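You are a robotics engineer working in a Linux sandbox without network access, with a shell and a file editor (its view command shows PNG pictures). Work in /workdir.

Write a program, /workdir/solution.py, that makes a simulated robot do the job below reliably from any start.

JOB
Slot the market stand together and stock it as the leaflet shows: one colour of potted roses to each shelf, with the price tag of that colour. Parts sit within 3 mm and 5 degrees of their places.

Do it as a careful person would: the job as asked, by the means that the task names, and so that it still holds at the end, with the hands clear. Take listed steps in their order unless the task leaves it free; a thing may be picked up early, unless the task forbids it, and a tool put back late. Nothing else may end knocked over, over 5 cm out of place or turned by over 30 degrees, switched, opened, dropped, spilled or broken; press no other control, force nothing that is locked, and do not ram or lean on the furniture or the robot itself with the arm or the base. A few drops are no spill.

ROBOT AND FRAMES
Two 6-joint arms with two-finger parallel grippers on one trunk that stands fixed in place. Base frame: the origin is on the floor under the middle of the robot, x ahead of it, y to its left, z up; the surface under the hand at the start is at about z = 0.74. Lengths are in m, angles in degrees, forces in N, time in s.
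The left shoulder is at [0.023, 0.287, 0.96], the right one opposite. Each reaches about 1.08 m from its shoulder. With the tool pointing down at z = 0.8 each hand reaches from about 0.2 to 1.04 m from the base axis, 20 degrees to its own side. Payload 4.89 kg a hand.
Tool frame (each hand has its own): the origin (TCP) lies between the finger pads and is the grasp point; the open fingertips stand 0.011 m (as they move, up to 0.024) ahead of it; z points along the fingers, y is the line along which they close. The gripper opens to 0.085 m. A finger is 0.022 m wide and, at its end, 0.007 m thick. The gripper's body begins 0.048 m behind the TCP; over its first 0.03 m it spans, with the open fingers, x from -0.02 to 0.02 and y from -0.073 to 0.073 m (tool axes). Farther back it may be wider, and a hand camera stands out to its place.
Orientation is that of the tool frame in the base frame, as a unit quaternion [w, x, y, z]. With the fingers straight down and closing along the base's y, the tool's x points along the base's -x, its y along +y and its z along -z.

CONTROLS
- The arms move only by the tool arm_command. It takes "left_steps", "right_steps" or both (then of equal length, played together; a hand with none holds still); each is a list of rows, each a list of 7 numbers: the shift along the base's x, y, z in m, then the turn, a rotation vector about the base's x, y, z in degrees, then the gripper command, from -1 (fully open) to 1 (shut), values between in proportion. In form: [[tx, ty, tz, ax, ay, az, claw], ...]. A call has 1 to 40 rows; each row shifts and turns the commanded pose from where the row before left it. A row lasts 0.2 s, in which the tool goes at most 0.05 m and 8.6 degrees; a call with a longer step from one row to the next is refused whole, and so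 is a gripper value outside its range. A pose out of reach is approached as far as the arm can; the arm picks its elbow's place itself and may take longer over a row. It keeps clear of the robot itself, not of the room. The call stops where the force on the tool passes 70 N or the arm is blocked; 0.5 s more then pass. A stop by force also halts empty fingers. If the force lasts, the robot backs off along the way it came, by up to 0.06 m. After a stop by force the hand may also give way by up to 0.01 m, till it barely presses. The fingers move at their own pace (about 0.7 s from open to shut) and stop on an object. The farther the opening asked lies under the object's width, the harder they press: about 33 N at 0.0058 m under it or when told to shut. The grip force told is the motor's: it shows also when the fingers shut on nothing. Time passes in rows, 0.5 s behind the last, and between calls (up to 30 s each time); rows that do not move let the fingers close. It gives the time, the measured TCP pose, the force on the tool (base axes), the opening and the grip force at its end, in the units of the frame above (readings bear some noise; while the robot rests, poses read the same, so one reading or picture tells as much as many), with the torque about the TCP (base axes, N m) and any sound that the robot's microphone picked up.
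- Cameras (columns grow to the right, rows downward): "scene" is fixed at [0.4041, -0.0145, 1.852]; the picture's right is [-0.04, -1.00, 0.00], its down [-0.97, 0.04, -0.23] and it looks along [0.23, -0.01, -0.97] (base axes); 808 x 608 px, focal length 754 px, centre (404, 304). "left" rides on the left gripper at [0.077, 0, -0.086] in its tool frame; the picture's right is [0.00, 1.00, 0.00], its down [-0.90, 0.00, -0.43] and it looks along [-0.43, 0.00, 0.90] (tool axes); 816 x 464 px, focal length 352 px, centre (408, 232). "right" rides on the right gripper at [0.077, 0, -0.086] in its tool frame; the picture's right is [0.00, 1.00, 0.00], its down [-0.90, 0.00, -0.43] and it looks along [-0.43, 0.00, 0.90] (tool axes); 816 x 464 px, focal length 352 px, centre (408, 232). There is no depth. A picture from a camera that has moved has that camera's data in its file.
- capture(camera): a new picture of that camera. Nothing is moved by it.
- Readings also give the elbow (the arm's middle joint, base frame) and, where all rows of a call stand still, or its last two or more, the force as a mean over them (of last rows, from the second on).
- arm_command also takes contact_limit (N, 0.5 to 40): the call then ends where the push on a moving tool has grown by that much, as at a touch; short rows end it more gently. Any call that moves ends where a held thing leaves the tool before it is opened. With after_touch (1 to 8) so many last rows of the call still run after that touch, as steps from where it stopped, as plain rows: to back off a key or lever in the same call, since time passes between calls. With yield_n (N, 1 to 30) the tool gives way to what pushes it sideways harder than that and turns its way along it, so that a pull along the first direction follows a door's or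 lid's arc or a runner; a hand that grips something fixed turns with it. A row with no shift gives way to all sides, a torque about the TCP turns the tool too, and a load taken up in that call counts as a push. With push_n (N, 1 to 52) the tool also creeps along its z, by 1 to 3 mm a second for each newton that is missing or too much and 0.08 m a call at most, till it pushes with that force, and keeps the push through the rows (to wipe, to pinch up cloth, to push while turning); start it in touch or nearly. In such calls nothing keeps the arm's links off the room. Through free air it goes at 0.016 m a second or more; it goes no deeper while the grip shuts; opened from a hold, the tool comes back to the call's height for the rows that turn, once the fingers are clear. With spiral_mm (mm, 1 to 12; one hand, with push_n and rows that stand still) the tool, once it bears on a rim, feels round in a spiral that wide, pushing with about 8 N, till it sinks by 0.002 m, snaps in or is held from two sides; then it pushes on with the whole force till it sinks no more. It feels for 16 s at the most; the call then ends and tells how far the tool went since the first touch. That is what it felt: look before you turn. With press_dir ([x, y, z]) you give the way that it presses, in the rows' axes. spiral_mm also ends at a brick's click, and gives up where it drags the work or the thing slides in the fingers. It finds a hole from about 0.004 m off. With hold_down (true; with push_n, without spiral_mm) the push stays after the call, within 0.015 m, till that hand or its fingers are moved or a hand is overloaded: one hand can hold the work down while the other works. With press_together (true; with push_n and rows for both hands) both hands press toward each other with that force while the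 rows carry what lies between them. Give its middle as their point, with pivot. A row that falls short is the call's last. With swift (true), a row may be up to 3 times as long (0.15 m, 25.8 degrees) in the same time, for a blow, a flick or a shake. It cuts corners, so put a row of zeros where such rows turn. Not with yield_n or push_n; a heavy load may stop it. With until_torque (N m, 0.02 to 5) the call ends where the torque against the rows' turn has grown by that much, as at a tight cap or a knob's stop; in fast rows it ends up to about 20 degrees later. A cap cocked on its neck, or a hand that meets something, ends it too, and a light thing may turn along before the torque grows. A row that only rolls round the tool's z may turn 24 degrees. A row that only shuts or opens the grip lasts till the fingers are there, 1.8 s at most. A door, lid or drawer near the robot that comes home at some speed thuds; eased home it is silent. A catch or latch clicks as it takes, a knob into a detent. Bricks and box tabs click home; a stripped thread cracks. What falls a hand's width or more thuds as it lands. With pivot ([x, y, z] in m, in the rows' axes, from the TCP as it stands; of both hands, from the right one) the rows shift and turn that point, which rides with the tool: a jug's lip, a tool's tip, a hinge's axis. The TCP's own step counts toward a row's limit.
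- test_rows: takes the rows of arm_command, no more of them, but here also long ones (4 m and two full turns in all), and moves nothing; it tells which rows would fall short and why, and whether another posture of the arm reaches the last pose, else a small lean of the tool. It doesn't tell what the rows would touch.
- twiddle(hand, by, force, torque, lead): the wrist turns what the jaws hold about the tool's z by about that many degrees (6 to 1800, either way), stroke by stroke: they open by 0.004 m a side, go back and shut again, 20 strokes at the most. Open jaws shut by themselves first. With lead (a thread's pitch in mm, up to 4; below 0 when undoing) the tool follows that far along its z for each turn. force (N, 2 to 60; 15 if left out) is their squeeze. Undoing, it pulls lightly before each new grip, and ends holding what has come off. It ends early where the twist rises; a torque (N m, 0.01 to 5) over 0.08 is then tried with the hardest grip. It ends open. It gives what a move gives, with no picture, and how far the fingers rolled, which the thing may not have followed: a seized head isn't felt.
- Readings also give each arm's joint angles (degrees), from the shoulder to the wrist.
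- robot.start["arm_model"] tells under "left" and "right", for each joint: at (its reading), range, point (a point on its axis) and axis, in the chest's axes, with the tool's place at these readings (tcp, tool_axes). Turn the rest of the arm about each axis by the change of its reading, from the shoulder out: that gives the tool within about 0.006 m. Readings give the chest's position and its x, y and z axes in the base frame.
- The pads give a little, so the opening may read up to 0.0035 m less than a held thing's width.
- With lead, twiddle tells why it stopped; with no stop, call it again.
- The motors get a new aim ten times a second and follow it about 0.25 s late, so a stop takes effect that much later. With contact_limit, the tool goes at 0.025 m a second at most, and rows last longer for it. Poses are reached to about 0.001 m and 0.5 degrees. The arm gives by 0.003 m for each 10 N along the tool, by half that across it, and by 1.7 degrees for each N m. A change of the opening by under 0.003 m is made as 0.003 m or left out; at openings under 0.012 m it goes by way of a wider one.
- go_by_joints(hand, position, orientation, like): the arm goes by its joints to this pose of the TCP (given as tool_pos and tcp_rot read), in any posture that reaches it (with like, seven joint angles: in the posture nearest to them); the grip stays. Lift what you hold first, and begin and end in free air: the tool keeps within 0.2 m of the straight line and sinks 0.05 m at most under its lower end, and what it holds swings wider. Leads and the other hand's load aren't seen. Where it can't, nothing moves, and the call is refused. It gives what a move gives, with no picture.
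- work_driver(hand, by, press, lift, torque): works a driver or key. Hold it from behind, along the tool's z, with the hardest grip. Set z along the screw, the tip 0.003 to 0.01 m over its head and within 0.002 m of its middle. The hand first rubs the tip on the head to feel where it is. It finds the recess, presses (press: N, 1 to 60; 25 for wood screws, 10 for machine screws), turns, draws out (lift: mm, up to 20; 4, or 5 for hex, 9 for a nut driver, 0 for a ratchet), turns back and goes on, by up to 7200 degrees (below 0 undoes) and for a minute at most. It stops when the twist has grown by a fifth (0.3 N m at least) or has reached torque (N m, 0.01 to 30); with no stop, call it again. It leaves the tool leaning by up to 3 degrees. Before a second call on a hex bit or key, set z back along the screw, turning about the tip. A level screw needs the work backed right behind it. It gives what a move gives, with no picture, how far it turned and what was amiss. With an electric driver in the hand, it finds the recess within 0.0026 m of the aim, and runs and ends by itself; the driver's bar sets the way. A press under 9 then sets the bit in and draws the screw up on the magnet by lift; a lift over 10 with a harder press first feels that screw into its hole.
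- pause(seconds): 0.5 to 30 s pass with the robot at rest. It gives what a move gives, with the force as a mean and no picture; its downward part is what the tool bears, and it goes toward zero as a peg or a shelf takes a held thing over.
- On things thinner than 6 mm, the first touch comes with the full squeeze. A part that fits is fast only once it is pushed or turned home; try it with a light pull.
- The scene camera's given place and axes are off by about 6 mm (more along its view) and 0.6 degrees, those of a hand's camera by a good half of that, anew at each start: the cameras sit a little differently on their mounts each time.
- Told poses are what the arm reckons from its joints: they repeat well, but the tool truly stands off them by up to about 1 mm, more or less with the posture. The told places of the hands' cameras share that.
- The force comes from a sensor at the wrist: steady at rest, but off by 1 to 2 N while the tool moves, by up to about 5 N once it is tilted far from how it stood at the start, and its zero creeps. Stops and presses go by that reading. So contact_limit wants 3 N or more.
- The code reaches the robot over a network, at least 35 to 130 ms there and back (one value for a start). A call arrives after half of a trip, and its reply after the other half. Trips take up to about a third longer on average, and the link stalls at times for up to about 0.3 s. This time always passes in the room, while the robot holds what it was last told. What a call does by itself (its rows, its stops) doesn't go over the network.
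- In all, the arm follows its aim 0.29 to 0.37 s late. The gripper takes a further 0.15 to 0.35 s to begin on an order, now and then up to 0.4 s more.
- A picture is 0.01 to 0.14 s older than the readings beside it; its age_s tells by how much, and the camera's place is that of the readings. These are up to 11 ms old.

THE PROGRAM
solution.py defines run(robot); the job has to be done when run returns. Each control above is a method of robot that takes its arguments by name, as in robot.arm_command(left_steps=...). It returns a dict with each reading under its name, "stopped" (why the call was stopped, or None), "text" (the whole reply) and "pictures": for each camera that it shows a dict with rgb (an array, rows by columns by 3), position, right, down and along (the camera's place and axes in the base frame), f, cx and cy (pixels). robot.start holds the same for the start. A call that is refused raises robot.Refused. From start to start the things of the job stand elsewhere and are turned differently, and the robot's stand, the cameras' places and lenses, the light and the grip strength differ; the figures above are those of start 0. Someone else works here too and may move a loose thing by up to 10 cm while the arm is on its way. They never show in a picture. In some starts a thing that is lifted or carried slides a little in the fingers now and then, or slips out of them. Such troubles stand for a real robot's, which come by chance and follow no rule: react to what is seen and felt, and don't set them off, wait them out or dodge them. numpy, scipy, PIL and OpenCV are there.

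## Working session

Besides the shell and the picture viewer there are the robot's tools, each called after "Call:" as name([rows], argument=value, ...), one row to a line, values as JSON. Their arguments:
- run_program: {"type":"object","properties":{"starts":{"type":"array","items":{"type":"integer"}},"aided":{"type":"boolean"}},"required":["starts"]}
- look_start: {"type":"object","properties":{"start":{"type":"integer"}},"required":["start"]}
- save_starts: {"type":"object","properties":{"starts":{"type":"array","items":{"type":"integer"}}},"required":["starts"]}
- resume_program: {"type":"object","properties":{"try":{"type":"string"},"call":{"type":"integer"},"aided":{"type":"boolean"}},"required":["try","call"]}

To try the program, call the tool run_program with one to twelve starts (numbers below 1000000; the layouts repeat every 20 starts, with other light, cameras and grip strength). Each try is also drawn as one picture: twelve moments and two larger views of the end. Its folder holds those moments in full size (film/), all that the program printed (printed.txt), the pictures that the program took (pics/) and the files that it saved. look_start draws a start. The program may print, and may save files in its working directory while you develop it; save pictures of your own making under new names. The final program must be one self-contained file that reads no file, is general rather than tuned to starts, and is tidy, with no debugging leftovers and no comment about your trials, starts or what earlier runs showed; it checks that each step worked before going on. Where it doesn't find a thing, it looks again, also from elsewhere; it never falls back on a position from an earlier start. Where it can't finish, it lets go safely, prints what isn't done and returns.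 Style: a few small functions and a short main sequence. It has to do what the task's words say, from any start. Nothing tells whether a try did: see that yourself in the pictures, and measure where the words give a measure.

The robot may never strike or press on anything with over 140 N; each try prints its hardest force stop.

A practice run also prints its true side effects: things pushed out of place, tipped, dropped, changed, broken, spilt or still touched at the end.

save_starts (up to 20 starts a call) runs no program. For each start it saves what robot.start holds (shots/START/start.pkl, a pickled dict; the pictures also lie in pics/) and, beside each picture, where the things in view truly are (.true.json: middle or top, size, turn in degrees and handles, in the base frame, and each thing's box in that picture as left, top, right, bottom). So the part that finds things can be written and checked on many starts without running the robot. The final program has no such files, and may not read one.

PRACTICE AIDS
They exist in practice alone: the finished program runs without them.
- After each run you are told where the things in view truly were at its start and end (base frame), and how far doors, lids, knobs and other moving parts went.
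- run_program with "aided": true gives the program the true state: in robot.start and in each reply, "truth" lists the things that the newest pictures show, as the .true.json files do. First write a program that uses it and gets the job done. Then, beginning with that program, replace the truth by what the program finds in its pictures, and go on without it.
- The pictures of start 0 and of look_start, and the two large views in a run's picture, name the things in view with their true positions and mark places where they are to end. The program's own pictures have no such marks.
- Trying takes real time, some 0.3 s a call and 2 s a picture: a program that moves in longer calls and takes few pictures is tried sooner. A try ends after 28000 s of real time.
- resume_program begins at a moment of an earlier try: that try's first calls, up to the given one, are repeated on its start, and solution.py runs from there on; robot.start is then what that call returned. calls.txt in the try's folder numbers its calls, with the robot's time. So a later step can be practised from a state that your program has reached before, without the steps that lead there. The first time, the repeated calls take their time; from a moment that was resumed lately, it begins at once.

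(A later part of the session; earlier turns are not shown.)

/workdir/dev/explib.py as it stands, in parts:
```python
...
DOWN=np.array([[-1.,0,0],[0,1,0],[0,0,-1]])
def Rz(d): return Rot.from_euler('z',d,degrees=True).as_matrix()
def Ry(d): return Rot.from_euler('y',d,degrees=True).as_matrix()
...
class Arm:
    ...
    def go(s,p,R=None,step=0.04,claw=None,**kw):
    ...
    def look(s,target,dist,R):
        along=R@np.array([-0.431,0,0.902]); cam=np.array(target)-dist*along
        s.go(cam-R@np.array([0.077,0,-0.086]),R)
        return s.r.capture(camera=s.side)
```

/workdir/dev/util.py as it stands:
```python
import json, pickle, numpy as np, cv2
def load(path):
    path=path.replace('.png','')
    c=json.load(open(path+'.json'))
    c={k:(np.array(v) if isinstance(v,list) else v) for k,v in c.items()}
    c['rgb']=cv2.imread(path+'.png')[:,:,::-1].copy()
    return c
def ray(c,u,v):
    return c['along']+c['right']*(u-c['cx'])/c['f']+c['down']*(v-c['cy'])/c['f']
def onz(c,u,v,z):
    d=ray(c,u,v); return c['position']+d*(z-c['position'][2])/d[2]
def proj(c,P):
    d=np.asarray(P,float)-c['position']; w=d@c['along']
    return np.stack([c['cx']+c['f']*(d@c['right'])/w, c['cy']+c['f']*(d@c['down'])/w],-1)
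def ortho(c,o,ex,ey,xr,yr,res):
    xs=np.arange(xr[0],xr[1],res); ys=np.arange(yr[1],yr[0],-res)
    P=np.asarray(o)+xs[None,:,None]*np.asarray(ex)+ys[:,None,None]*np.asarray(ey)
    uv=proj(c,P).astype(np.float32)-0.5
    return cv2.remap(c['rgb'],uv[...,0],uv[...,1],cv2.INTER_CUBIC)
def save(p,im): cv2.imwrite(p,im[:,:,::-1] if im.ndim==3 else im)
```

View /workdir/dev/v.png

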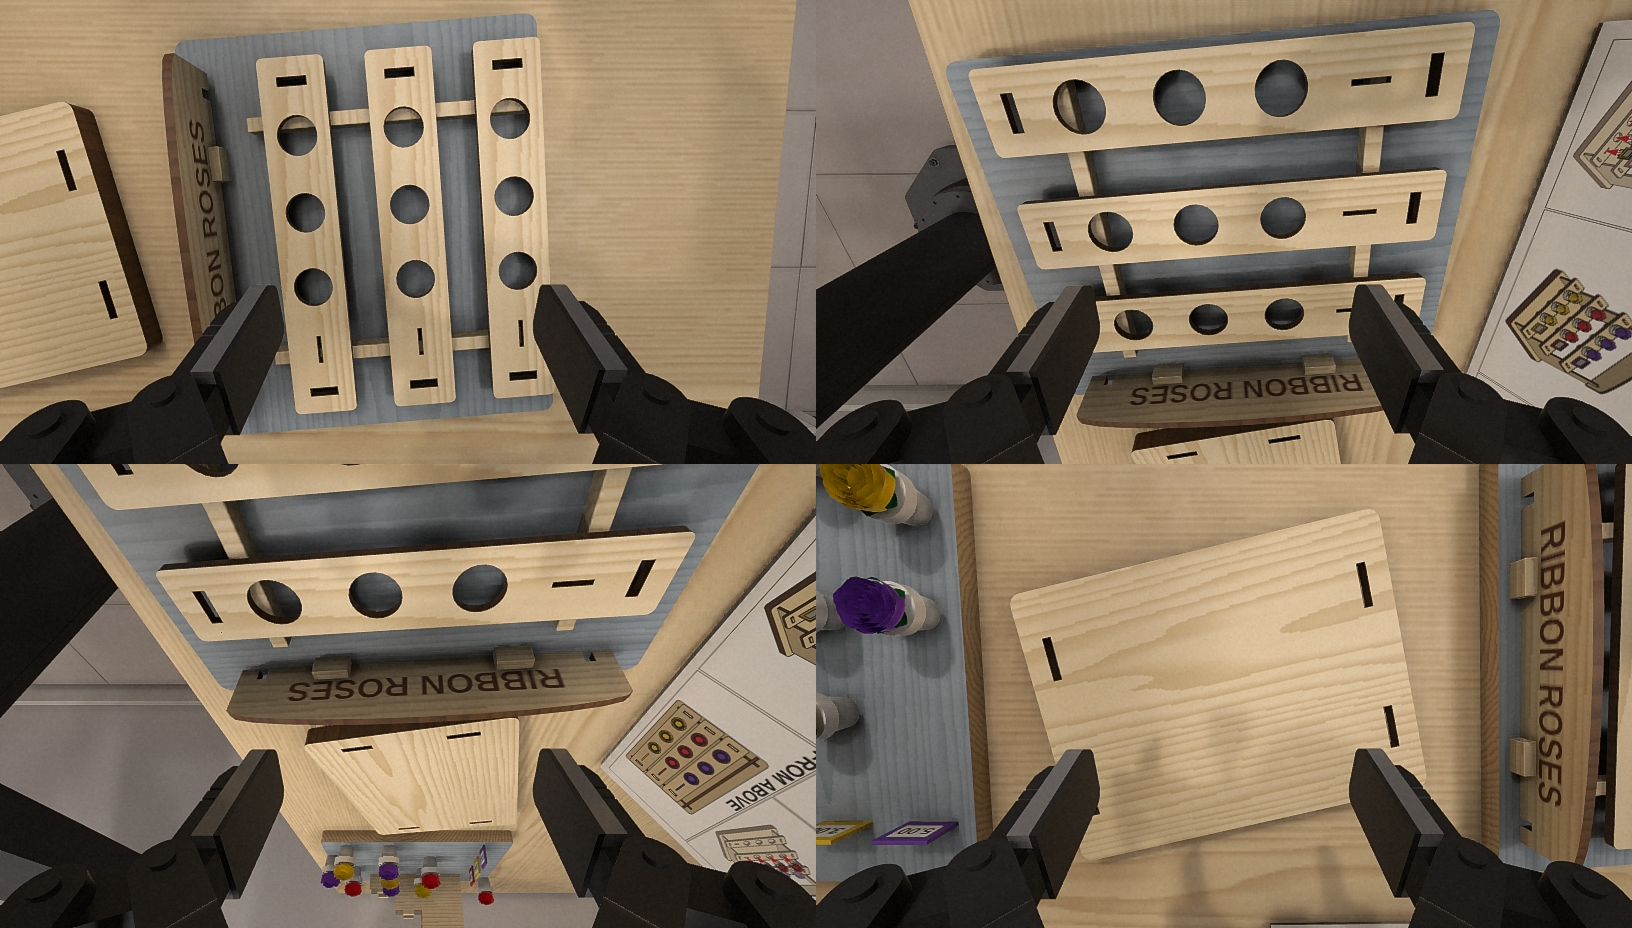

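View /workdir/dev/v2.png

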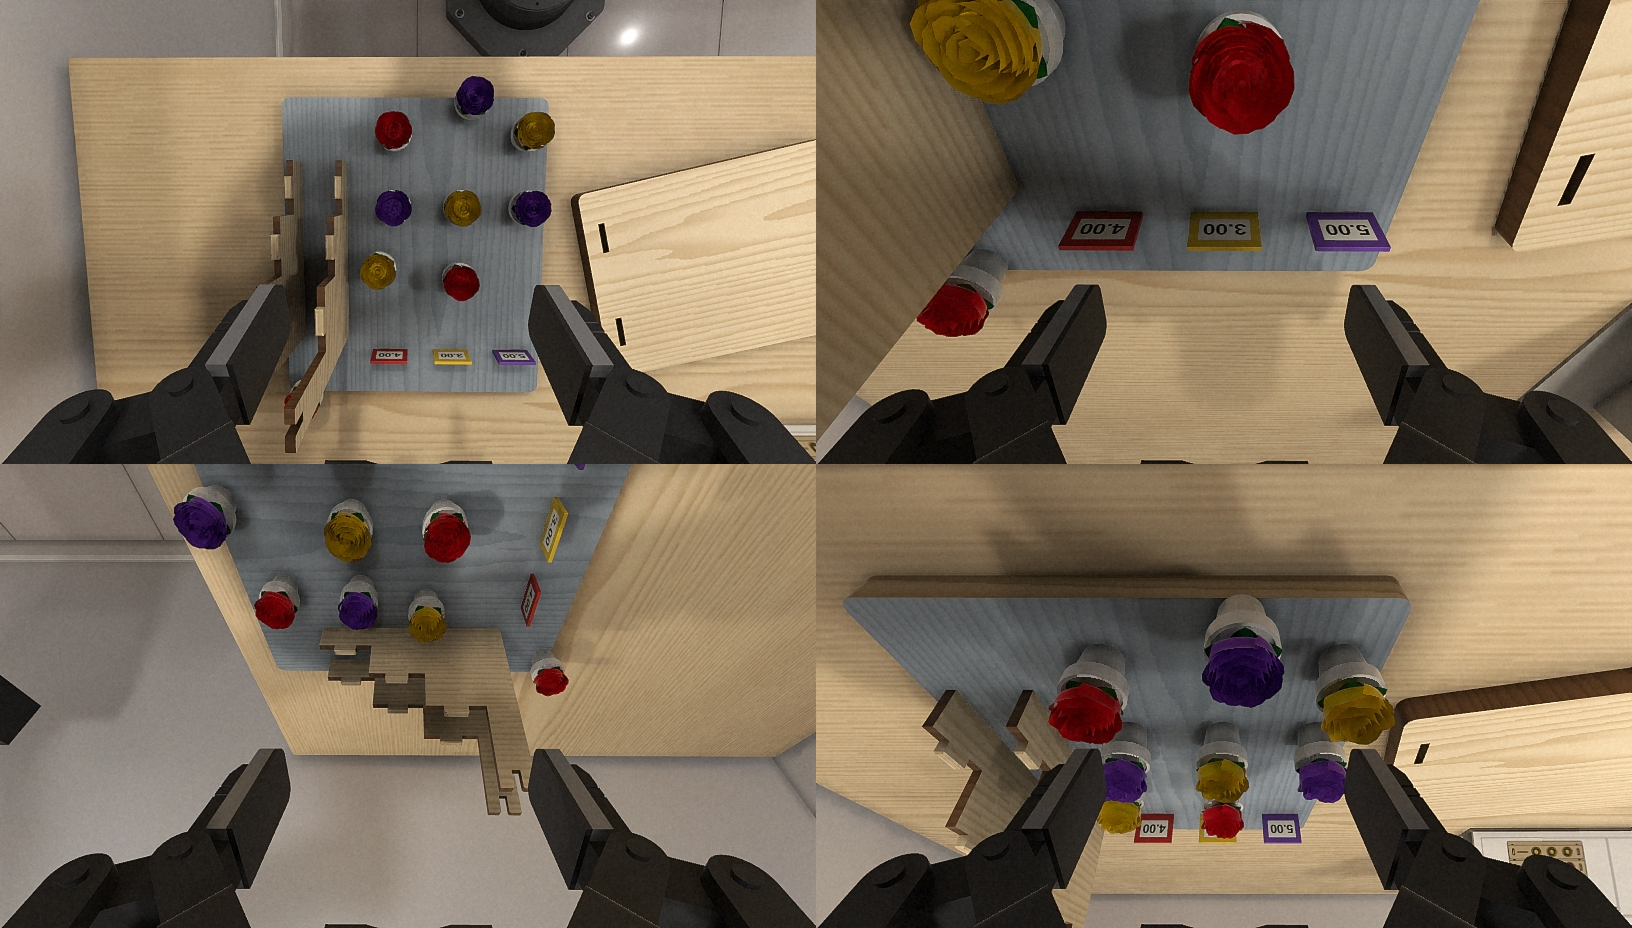

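```bash
cd /workdir; cat >> dev/util.py <<'E'
def grid(im,xr,yr,res,step=0.01):
    im=np.ascontiguousarray(im).copy(); ov=im.copy()
    for x in np.arange(np.ceil(xr[0]/step)*step,xr[1],step):
        u=int(round((x-xr[0])/res)); cv2.line(ov,(u,0),(u,im.shape[0]),(0,255,255),1); cv2.putText(im,f'{x*1000:.0f}',(u+1,10),0,0.33,(255,0,0),1)
    for y in np.arange(np.ceil(yr[0]/step)*step,yr[1],step):
        v=int(round((yr[1]-y)/res)); cv2.line(ov,(0,v),(im.shape[1],v),(0,255,255),1); cv2.putText(im,f'{y*1000:.0f}',(0,v-1),0,0.33,(255,0,0),1)
    return cv2.addWeighted(im,0.75,ov,0.25,0)
def E(deg):
    a=np.radians(deg); return np.array([np.cos(a),np.sin(a),0.])
E
python3 - <<'E'
import sys; sys.path.insert(0,'/workdir/dev')
from util import *
P='/workdir/runs/003_start0/pics/'
def blobs(im,xr,yr,res,thr):
    g=im.astype(float).mean(2); m=(g<thr).astype(np.uint8)
    n,lab,st,cen=cv2.connectedComponentsWithStats(m)
    for i in range(1,n):
        if 20e-6<st[i,4]*res*res<1000e-6: print(np.round([(xr[0]+cen[i,0]*res)*1e3,(yr[1]-cen[i,1]*res)*1e3,st[i,2]*res*1e3,st[i,3]*res*1e3, st[i,4]*res*res*1e6],1))
c=load(P+'022_left'); xr=(-.14,.14); yr=(-.11,.11); res=0.0002
im=ortho(c,[0.664,0.334,0.776],E(5),E(95),xr,yr,res); blobs(im,xr,yr,res,115)
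print()
c=load(P+'025_left')
im=ortho(c,[0.664,0.334,0.776],E(5),E(95),xr,yr,res); blobs(im,xr,yr,res,115)
print('foot')
for n in ['029_left','000_left']:
    c=load(P+n) if n!='000_left' else load('/workdir/shots/0/pics/000_left')
    im=ortho(c,[0.692,-0.016,0.758],E(-77),E(13),xr,yr,res); blobs(im,xr,yr,res,100); print()
c=load(P+'041_right'); xr=(-.10,.10); yr=(0.0,.19); res=0.00025
a=grid(ortho(c,[0.682,-0.393,0.746],E(0),[0,0,1],xr,yr,res),xr,yr,res)
c=load(P+'027_left'); xr=(-.14,.14); yr=(-0.01,.06); res=0.00035
b=grid(ortho(c,[0.675,0.197,0.758],E(5),[0,0,1],xr,yr,res),xr,yr,res)
save('/workdir/dev/v.png',np.vstack([a[:,:800],b[:,:800]]))
E
```

```text
[-76.9  74.3  27.6  27.6 506.1]
[-24.7  73.7  27.6  27.6 588.4]
[ 28.7  73.3  27.8  27.6 596.8]
[-114.5   74.2    6.8   20.8  130.8]
[107.2  72.8   7.   20.8 133.5]
[75.1 73.  20.6  3.8 68. ]
[-7.750e+01  3.000e-01  2.760e+01  2.760e+01  5.184e+02]
[-25.1  -0.   27.6  27.8 597.4]
[ 2.830e+01 -3.000e-01  2.780e+01  2.760e+01  6.022e+02]
[-115.     0.5    6.6   20.6  129.6]
[106.9  -0.7   7.   20.8 135. ]
[74.8 -0.5 20.6  3.8 69.8]
[-78.8 -73.6  28.   28.  579.4]
[-25.5 -73.7  28.   28.  607.6]
[ 28.  -73.9  28.2  28.2 611. ]
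[-115.5  -73.3    7.    20.8  134.4]
[106.7 -74.3   7.   20.8 133. ]
[ 74.4 -74.2  20.6   3.8  69.4]

[-74.9  77.2  28.   27.8 565.8]
[-21.7  76.9  27.8  27.8 603.2]
[ 31.7  76.5  27.8  28.  605.7]
[-111.7   77.5    6.8   20.8  135.4]
[110.   76.    7.   21.  136.8]
[77.9 76.2 20.8  3.8 71.4]
[-130.2    2.2    6.6   34.    61.2]
[-75.3   3.4  27.8  27.8 558.1]
[-22.3   3.4  27.6  27.4 593.2]
[ 31.1   3.2  27.8  27.8 599.2]
[-112.1    3.8    6.8   20.8  133.5]
[109.4   2.7   6.8  20.8 130.8]
[77.3  2.9 20.4  3.6 64.4]
[-76.  -69.8  28.   27.6 588.3]
[-22.8 -69.9  27.8  27.8 602.1]
[ 30.5 -70.1  27.8  27.8 601.4]
foot
[-111.8   45.8    6.4   30.4  175.3]
[111.  -53.9   6.6  30.6 184.7]
[-111.4  -55.     6.4   30.4  176.4]

[-66.5 -57.5 248.4 187.8 862.5]
[111.   46.1   6.4  30.  168.8]
[-110.3   45.     6.4   30.2  166.7]
[111.6 -54.3   6.6  30.4 175.5]
[-109.9  -55.1    6.4   30.2  169.6]
```

View /workdir/dev/v.png

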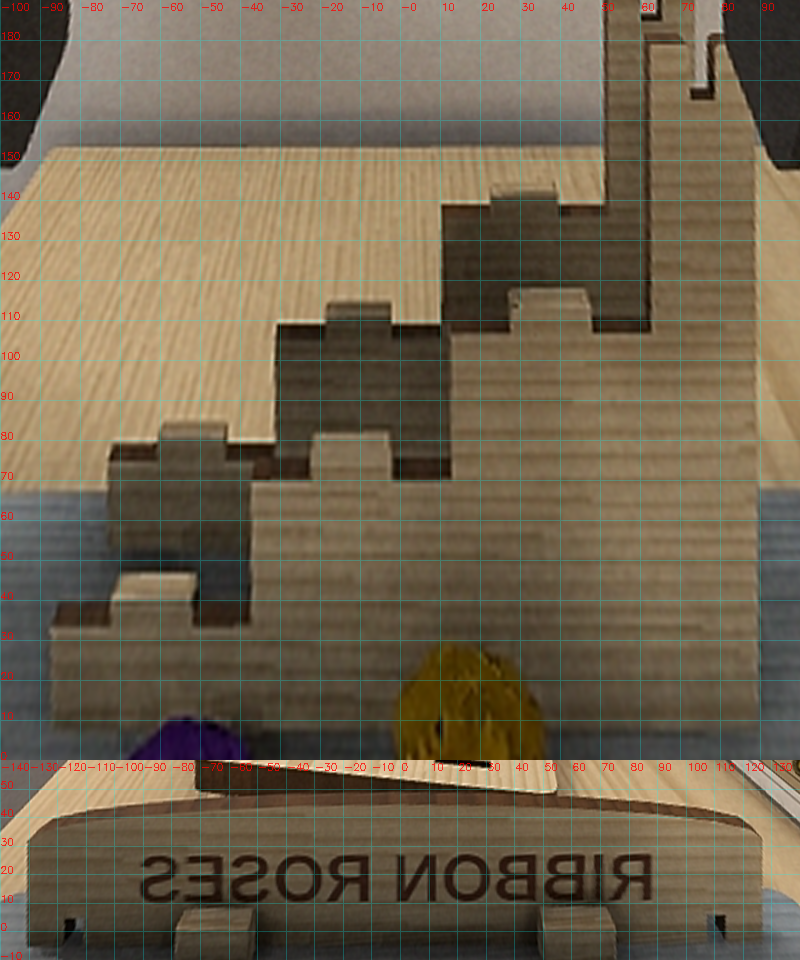

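```bash
cd /workdir; python3 - <<'E'
import json
for s in range(20):
    th={}
    for c in ['scene','left','right']:
        for t in json.load(open(f'/workdir/shots/{s}/pics/000_{c}.true.json'))['things']:
            th[(t['name'],tuple(t['centre']))]=t
    for k,t in th.items():
        if t['name']=='potted rose' and (t['tilt'] or abs(t['centre'][2]-0.782)>0.0005): print(s,t['centre'],t['yaw'],t['tilt'],t['foot_top_z'])
E
cat dev/explib.py > solution.py; cat >> solution.py <<'E'
def run(robot):
    L=Arm(robot,'left'); R=Arm(robot,'right')
    t=time.time()
    T=robot.start['truth']
    foot=np.array([x['centre'] for x in T if x['name']=='stand foot'][0]); foot[2]=0.758
    R.go([R.p[0],R.p[1],1.08])
    L.go([L.p[0],L.p[1],1.08])
    R.look([0.69,-0.36,0.76],0.42,Ry(10)@DOWN)
    L.look([0.69,0.22,0.76],0.42,Ry(10)@DOWN)
    for A,B,sg in ((L,R,1),(R,L,-1)):
        B.go([0.5,-sg*0.5,1.08],DOWN)
        for yaw,tilt,d in ((0,0,0.30),(-sg*40,15,0.25),(-sg*100,0,0.27),(sg*50,0,0.27),(0,-15,0.27)):
            Rm=Rz(yaw)@Ry(tilt)@DOWN
            A.look(foot-0.04*Rm[:,0]*[1,1,0],d,Rm)
        A.go([0.55,sg*0.3,1.08],DOWN)
    print(time.time()-t)
E
```

```text
2 [0.51, -0.333, 0.756] 89.0 90 [0.733, 0.778]
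2 [0.993, -0.285, 0.764] -19.0 0 [0.74, 0.788]
4 [0.459, -0.331, 0.756] -87.0 90 [0.737, 0.775]
11 [0.566, -0.336, 0.756] 95.0 90 [0.733, 0.779]
13 [0.597, -0.67, 0.756] -172.0 90 [0.739, 0.773]
15 [0.894, -0.556, 0.756] -7.0 90 [0.739, 0.773]
17 [0.795, -0.548, 0.756] -171.0 90 [0.734, 0.778]
18 [0.924, -0.553, 0.756] 86.0 90 [0.734, 0.778]
```

Call:
run_program(starts=[0,1,2,4,11,13], aided=true)

```text
start 0: the program ran to its end; ended at 42 s after 30 calls; force stops 0; side effects: none; picture: runs/004_start0/film.png
truly, at the start (base frame, m): stand foot middle [0.692, -0.016, 0.749], turned -77.0 degrees; stepped side middle [0.682, -0.396, 0.837], turned -90.0 degrees; stepped side middle [0.681, -0.441, 0.837], turned -90.0 degrees; stand shelf middle [0.658, 0.406, 0.773], turned 5.0 degrees; potted rose middle [0.637, -0.282, 0.782], turned -90.0 degrees; potted rose middle [0.569, -0.22, 0.782], turned -90.0 degrees; potted rose middle [0.695, -0.359, 0.782], turned -25.0 degrees; price tag middle [0.786, -0.288, 0.767], turned -90.0 degrees; stand shelf middle [0.664, 0.334, 0.773], turned 5.0 degrees; potted rose middle [0.569, -0.344, 0.782], turned -90.0 degrees; potted rose middle [0.823, -0.432, 0.782], turned -74.0 degrees; potted rose middle [0.705, -0.283, 0.782], turned -90.0 degrees; price tag middle [0.786, -0.35, 0.767], turned -90.0 degrees; stand shelf middle [0.67, 0.261, 0.773], turned 5.0 degrees; potted rose middle [0.637, -0.22, 0.782], turned -90.0 degrees; potted rose middle [0.54, -0.273, 0.782], turned 35.0 degrees
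truly, at the end (base frame, m): stand foot middle [0.692, -0.016, 0.749], turned -77.0 degrees; stepped side middle [0.682, -0.396, 0.837], turned -90.0 degrees; stepped side middle [0.681, -0.441, 0.837], turned -90.0 degrees; stand shelf middle [0.658, 0.406, 0.773], turned 5.0 degrees; potted rose middle [0.637, -0.282, 0.782], turned -90.0 degrees; potted rose middle [0.569, -0.22, 0.782], turned -90.0 degrees; potted rose middle [0.695, -0.359, 0.782], turned -25.0 degrees; price tag middle [0.786, -0.288, 0.767], turned -90.0 degrees; stand shelf middle [0.664, 0.334, 0.773], turned 5.0 degrees; potted rose middle [0.569, -0.344, 0.782], turned -90.0 degrees; potted rose middle [0.823, -0.432, 0.782], turned -74.0 degrees; potted rose middle [0.705, -0.283, 0.782], turned -90.0 degrees; price tag middle [0.786, -0.35, 0.767], turned -90.0 degrees; stand shelf middle [0.67, 0.261, 0.773], turned 5.0 degrees; potted rose middle [0.637, -0.22, 0.782], turned -90.0 degrees; potted rose middle [0.54, -0.273, 0.782], turned 35.0 degrees
109.16603946685791

start 1: the program ran to its end; ended at 43 s after 30 calls; force stops 0; side effects: none; picture: runs/004_start1/film.png
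truly, at the start (base frame, m): stand foot middle [0.746, 0.061, 0.749], turned -172.0 degrees; stepped side middle [0.767, -0.358, 0.837], turned -86.0 degrees; stepped side middle [0.77, -0.402, 0.837], turned -86.0 degrees; stand shelf middle [0.725, 0.435, 0.773], turned 2.0 degrees; potted rose middle [0.714, -0.248, 0.782], turned -86.0 degrees; potted rose middle [0.773, -0.305, 0.782], turned -63.0 degrees; potted rose middle [0.897, -0.397, 0.782], turned 49.0 degrees; price tag middle [0.863, -0.242, 0.767], turned -86.0 degrees; stand shelf middle [0.728, 0.362, 0.773], turned 2.0 degrees; potted rose middle [0.71, -0.197, 0.782], turned -18.0 degrees; potted rose middle [0.763, -0.188, 0.782], turned -169.0 degrees; potted rose middle [0.63, -0.375, 0.782], turned 70.0 degrees; price tag middle [0.867, -0.304, 0.767], turned -86.0 degrees; stand shelf middle [0.731, 0.289, 0.773], turned 2.0 degrees; potted rose middle [0.652, -0.177, 0.782], turned -55.0 degrees; potted rose middle [0.617, -0.254, 0.782], turned -118.0 degrees
truly, at the end (base frame, m): stand foot middle [0.746, 0.061, 0.749], turned -172.0 degrees; stepped side middle [0.767, -0.358, 0.837], turned -86.0 degrees; stepped side middle [0.77, -0.402, 0.837], turned -86.0 degrees; stand shelf middle [0.725, 0.435, 0.773], turned 2.0 degrees; potted rose middle [0.714, -0.248, 0.782], turned -86.0 degrees; potted rose middle [0.773, -0.305, 0.782], turned -63.0 degrees; potted rose middle [0.897, -0.397, 0.782], turned 49.0 degrees; price tag middle [0.863, -0.242, 0.767], turned -86.0 degrees; stand shelf middle [0.728, 0.362, 0.773], turned 2.0 degrees; potted rose middle [0.71, -0.197, 0.782], turned -18.0 degrees; potted rose middle [0.763, -0.188, 0.782], turned -169.0 degrees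; potted rose middle [0.63, -0.375, 0.782], turned 70.0 degrees; price tag middle [0.867, -0.304, 0.767], turned -86.0 degrees; stand shelf middle [0.731, 0.289, 0.773], turned 2.0 degrees; potted rose middle [0.652, -0.177, 0.782], turned -55.0 degrees; potted rose middle [0.617, -0.254, 0.782], turned -118.0 degrees
114.6618766784668

start 2: the program ran to its end; ended at 41 s after 30 calls; force stops 0; side effects: none; picture: runs/004_start2/film.png
truly, at the start (base frame, m): stand foot middle [0.693, 0.082, 0.749], turned -11.0 degrees; stepped side middle [0.711, -0.291, 0.837], turned -86.0 degrees; stepped side middle [0.714, -0.336, 0.837], turned -86.0 degrees; stand shelf middle [0.676, 0.478, 0.773], turned 2.0 degrees; potted rose middle [0.658, -0.181, 0.782], turned -86.0 degrees; potted rose middle [0.51, -0.333, 0.756], turned 89.0 degrees; potted rose middle [0.993, -0.285, 0.764], turned -19.0 degrees; price tag middle [0.807, -0.176, 0.767], turned -86.0 degrees; stand shelf middle [0.678, 0.405, 0.773], turned 2.0 degrees; potted rose middle [0.561, -0.257, 0.782], turned -1.0 degrees; potted rose middle [0.581, -0.13, 0.782], turned 173.0 degrees; potted rose middle [0.709, -0.125, 0.782], turned -158.0 degrees; price tag middle [0.811, -0.238, 0.767], turned -86.0 degrees; stand shelf middle [0.681, 0.332, 0.773], turned 2.0 degrees; potted rose middle [0.653, -0.119, 0.782], turned -86.0 degrees; potted rose middle [0.59, -0.186, 0.782], turned -86.0 degrees
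truly, at the end (base frame, m): stand foot middle [0.693, 0.082, 0.749], turned -11.0 degrees; stepped side middle [0.711, -0.291, 0.837], turned -86.0 degrees; stepped side middle [0.714, -0.336, 0.837], turned -86.0 degrees; stand shelf middle [0.676, 0.478, 0.773], turned 2.0 degrees; potted rose middle [0.658, -0.181, 0.782], turned -86.0 degrees; potted rose middle [0.51, -0.333, 0.756], turned 89.0 degrees; potted rose middle [0.993, -0.285, 0.764], turned -19.0 degrees; price tag middle [0.807, -0.176, 0.767], turned -86.0 degrees; stand shelf middle [0.678, 0.405, 0.773], turned 2.0 degrees; potted rose middle [0.561, -0.257, 0.782], turned -1.0 degrees; potted rose middle [0.581, -0.13, 0.782], turned 173.0 degrees; potted rose middle [0.709, -0.125, 0.782], turned -158.0 degrees; price tag middle [0.811, -0.238, 0.767], turned -86.0 degrees; stand shelf middle [0.681, 0.332, 0.773], turned 2.0 degrees; potted rose middle [0.653, -0.119, 0.782], turned -86.0 degrees; potted rose middle [0.59, -0.186, 0.782], turned -86.0 degrees
stopped stopped in row 5 (right hand): the arm was blocked; the commanded pose is now the measured one
142.65840816497803

start 4: the program ran to its end; ended at 45 s after 30 calls; force stops 0; side effects: none; picture: runs/004_start4/film.png
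truly, at the start (base frame, m): stand foot middle [0.644, -0.039, 0.749], turned 5.0 degrees; stepped side middle [0.654, -0.453, 0.837], turned -87.0 degrees; stepped side middle [0.657, -0.498, 0.837], turned -87.0 degrees; stand shelf middle [0.614, 0.327, 0.773], turned 0.0 degrees; potted rose middle [0.623, -0.409, 0.782], turned 63.0 degrees; potted rose middle [0.459, -0.331, 0.756], turned -87.0 degrees; potted rose middle [0.69, -0.371, 0.782], turned -7.0 degrees; price tag middle [0.752, -0.339, 0.767], turned -87.0 degrees; stand shelf middle [0.614, 0.254, 0.773], turned 0.0 degrees; potted rose middle [0.543, -0.286, 0.782], turned 55.0 degrees; potted rose middle [0.667, -0.277, 0.782], turned -87.0 degrees; potted rose middle [0.521, -0.448, 0.782], turned 143.0 degrees; price tag middle [0.756, -0.401, 0.767], turned -87.0 degrees; stand shelf middle [0.615, 0.181, 0.773], turned 0.0 degrees; potted rose middle [0.599, -0.281, 0.782], turned -87.0 degrees; potted rose middle [0.598, -0.351, 0.782], turned 36.0 degrees
truly, at the end (base frame, m): stand foot middle [0.644, -0.039, 0.749], turned 5.0 degrees; stepped side middle [0.654, -0.453, 0.837], turned -87.0 degrees; stepped side middle [0.657, -0.498, 0.837], turned -87.0 degrees; stand shelf middle [0.614, 0.327, 0.773], turned 0.0 degrees; potted rose middle [0.623, -0.409, 0.782], turned 63.0 degrees; potted rose middle [0.459, -0.331, 0.756], turned -87.0 degrees; potted rose middle [0.69, -0.371, 0.782], turned -7.0 degrees; price tag middle [0.752, -0.339, 0.767], turned -87.0 degrees; stand shelf middle [0.614, 0.254, 0.773], turned 0.0 degrees; potted rose middle [0.543, -0.286, 0.782], turned 55.0 degrees; potted rose middle [0.667, -0.277, 0.782], turned -87.0 degrees; potted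 rose middle [0.521, -0.448, 0.782], turned 143.0 degrees; price tag middle [0.756, -0.401, 0.767], turned -87.0 degrees; stand shelf middle [0.615, 0.181, 0.773], turned 0.0 degrees; potted rose middle [0.599, -0.281, 0.782], turned -87.0 degrees; potted rose middle [0.598, -0.351, 0.782], turned 36.0 degrees
146.0291838645935

start 11: the program ran to its end; ended at 45 s after 30 calls; force stops 0; side effects: none; picture: runs/004_start11/film.png
truly, at the start (base frame, m): stand foot middle [0.767, -0.121, 0.749], turned -92.0 degrees; stepped side middle [0.76, -0.491, 0.837], turned -88.0 degrees; stepped side middle [0.761, -0.536, 0.837], turned -88.0 degrees; stand shelf middle [0.712, 0.307, 0.773], turned 5.0 degrees; potted rose middle [0.697, -0.368, 0.782], turned 56.0 degrees; potted rose middle [0.642, -0.319, 0.782], turned -88.0 degrees; potted rose middle [0.618, -0.522, 0.782], turned -50.0 degrees; price tag middle [0.861, -0.38, 0.767], turned -88.0 degrees; stand shelf middle [0.718, 0.234, 0.773], turned 5.0 degrees; potted rose middle [0.793, -0.392, 0.782], turned -143.0 degrees; potted rose middle [0.778, -0.315, 0.782], turned -88.0 degrees; potted rose middle [0.566, -0.336, 0.756], turned 95.0 degrees; price tag middle [0.862, -0.442, 0.767], turned -88.0 degrees; stand shelf middle [0.725, 0.162, 0.773], turned 5.0 degrees; potted rose middle [0.71, -0.317, 0.782], turned -88.0 degrees; potted rose middle [0.632, -0.396, 0.782], turned 6.0 degrees
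truly, at the end (base frame, m): stand foot middle [0.767, -0.121, 0.749], turned -92.0 degrees; stepped side middle [0.76, -0.491, 0.837], turned -88.0 degrees; stepped side middle [0.761, -0.536, 0.837], turned -88.0 degrees; stand shelf middle [0.712, 0.307, 0.773], turned 5.0 degrees; potted rose middle [0.697, -0.368, 0.782], turned 56.0 degrees; potted rose middle [0.642, -0.319, 0.782], turned -88.0 degrees; potted rose middle [0.618, -0.522, 0.782], turned -50.0 degrees; price tag middle [0.861, -0.38, 0.767], turned -88.0 degrees; stand shelf middle [0.718, 0.234, 0.773], turned 5.0 degrees; potted rose middle [0.793, -0.392, 0.782], turned -143.0 degrees; potted rose middle [0.778, -0.315, 0.782], turned -88.0 degrees; potted rose middle [0.566, -0.336, 0.756], turned 95.0 degrees; price tag middle [0.862, -0.442, 0.767], turned -88.0 degrees; stand shelf middle [0.725, 0.162, 0.773], turned 5.0 degrees; potted rose middle [0.71, -0.317, 0.782], turned -88.0 degrees; potted rose middle [0.632, -0.396, 0.782], turned 6.0 degrees
143.3874228000641

start 13: the program ran to its end; ended at 44 s after 30 calls; force stops 0; side effects: none; picture: runs/004_start13/film.png
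truly, at the start (base frame, m): stand foot middle [0.715, -0.125, 0.749], turned -90.0 degrees; stepped side middle [0.689, -0.491, 0.837], turned -82.0 degrees; stepped side middle [0.696, -0.535, 0.837], turned -82.0 degrees; stand shelf middle [0.663, 0.275, 0.773], turned 6.0 degrees; potted rose middle [0.597, -0.67, 0.756], turned -172.0 degrees; potted rose middle [0.552, -0.334, 0.782], turned -82.0 degrees; potted rose middle [0.698, -0.453, 0.782], turned -162.0 degrees; price tag middle [0.776, -0.368, 0.767], turned -82.0 degrees; stand shelf middle [0.67, 0.203, 0.773], turned 6.0 degrees; potted rose middle [0.552, -0.505, 0.782], turned 166.0 degrees; potted rose middle [0.696, -0.384, 0.782], turned -5.0 degrees; potted rose middle [0.835, -0.494, 0.782], turned -34.0 degrees; price tag middle [0.785, -0.43, 0.767], turned -82.0 degrees; stand shelf middle [0.678, 0.13, 0.773], turned 6.0 degrees; potted rose middle [0.606, -0.347, 0.782], turned -160.0 degrees; potted rose middle [0.561, -0.395, 0.782], turned -82.0 degrees
truly, at the end (base frame, m): stand foot middle [0.715, -0.125, 0.749], turned -90.0 degrees; stepped side middle [0.689, -0.491, 0.837], turned -82.0 degrees; stepped side middle [0.696, -0.535, 0.837], turned -82.0 degrees; stand shelf middle [0.663, 0.275, 0.773], turned 6.0 degrees; potted rose middle [0.597, -0.67, 0.756], turned -172.0 degrees; potted rose middle [0.552, -0.334, 0.782], turned -82.0 degrees; potted rose middle [0.698, -0.453, 0.782], turned -162.0 degrees; price tag middle [0.776, -0.368, 0.767], turned -82.0 degrees; stand shelf middle [0.67, 0.203, 0.773], turned 6.0 degrees; potted rose middle [0.552, -0.505, 0.782], turned 166.0 degrees; potted rose middle [0.696, -0.384, 0.782], turned -5.0 degrees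; potted rose middle [0.835, -0.494, 0.782], turned -34.0 degrees; price tag middle [0.785, -0.43, 0.767], turned -82.0 degrees; stand shelf middle [0.678, 0.13, 0.773], turned 6.0 degrees; potted rose middle [0.606, -0.347, 0.782], turned -160.0 degrees; potted rose middle [0.561, -0.395, 0.782], turned -82.0 degrees
142.56414222717285
```

```bash
cd /workdir/runs; ls; cat */printed.txt | tail -n 12 | cut -c1-200; ls 004*/pics
```

```text
002_start1
003_start0
004_start0
004_start1
004_start11
004_start13
004_start2
004_start4
right_elbow: [0.175, -0.4108, 1.369]
right joints allow a turn about the tool's z of: [170.0, -170.0]
chest position: [0.0002, 0.0001, 0.9599]
chest axes: [[1.0, 0.0, 0.0], [0.0, 1.0, 0.0], [0.0, 0.0, 1.0]] 112.22156763076782
[{'name': 'stand foot', 'centre': [0.692, -0.016, 0.749], 'size': [0.256, 0.196, 0.018], 'yaw': -77.0, 'tilt': 0, 'foot_top_z': [0.74, 0.758]}, {'name': 'stepped side', 'centre': [0.682, -0.396, 0.837
109.16603946685791
114.6618766784668
143.3874228000641
142.56414222717285
stopped stopped in row 5 (right hand): the arm was blocked; the commanded pose is now the measured one
142.65840816497803
146.0291838645935
004_start0/pics:
000_left.json
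000_left.png
000_right.json
000_right.png
000_scene.json
000_scene.png
004_right.json
004_right.png
007_left.json
007_left.png
010_left.json
010_left.png
013_left.json
013_left.png
015_left.json
015_left.png
018_left.json
018_left.png
020_left.json
020_left.png
026_right.json
026_right.png
028_right.json
028_right.png
030_right.json
030_right.png
033_right.json
033_right.png
035_right.json
035_right.png

004_start1/pics:
000_left.json
000_left.png
000_right.json
000_right.png
000_scene.json
000_scene.png
004_right.json
004_right.png
006_left.json
006_left.png
010_left.json
010_left.png
013_left.json
013_left.png
015_left.json
015_left.png
018_left.json
018_left.png
020_left.json
020_left.png
025_right.json
025_right.png
028_right.json
028_right.png
030_right.json
030_right.png
033_right.json
033_right.png
035_right.json
035_right.png

004_start11/pics:
000_left.json
000_left.png
000_right.json
000_right.png
000_scene.json
000_scene.png
004_right.json
004_right.png
007_left.json
007_left.png
010_left.json
010_left.png
013_left.json
013_left.png
015_left.json
015_left.png
018_left.json
018_left.png
020_left.json
020_left.png
026_right.json
026_right.png
028_right.json
028_right.png
030_right.json
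030_right.png
033_right.json
033_right.png
035_right.json
035_right.png

004_start13/pics:
000_left.json
000_left.png
000_right.json
000_right.png
000_scene.json
000_scene.png
004_right.json
004_right.png
007_left.json
007_left.png
010_left.json
010_left.png
013_left.json
013_left.png
015_left.json
015_left.png
018_left.json
018_left.png
020_left.json
020_left.png
026_right.json
026_right.png
028_right.json
028_right.png
030_right.json
030_right.png
033_right.json
033_right.png
035_right.json
035_right.png

004_start2/pics:
000_left.json
000_left.png
000_right.json
000_right.png
000_scene.json
000_scene.png
004_right.json
004_right.png
006_left.json
006_left.png
010_left.json
010_left.png
012_left.json
012_left.png
015_left.json
015_left.png
017_left.json
017_left.png
020_left.json
020_left.png
025_right.json
025_right.png
027_right.json
027_right.png
029_right.json
029_right.png
032_right.json
032_right.png
034_right.json
034_right.png

004_start4/pics:
000_left.json
000_left.png
000_right.json
000_right.png
000_scene.json
000_scene.png
005_right.json
005_right.png
007_left.json
007_left.png
011_left.json
011_left.png
013_left.json
013_left.png
015_left.json
015_left.png
018_left.json
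018_left.png
020_left.json
020_left.png
026_right.json
026_right.png
028_right.json
028_right.png
030_right.json
030_right.png
033_right.json
033_right.png
035_right.json
035_right.png
```

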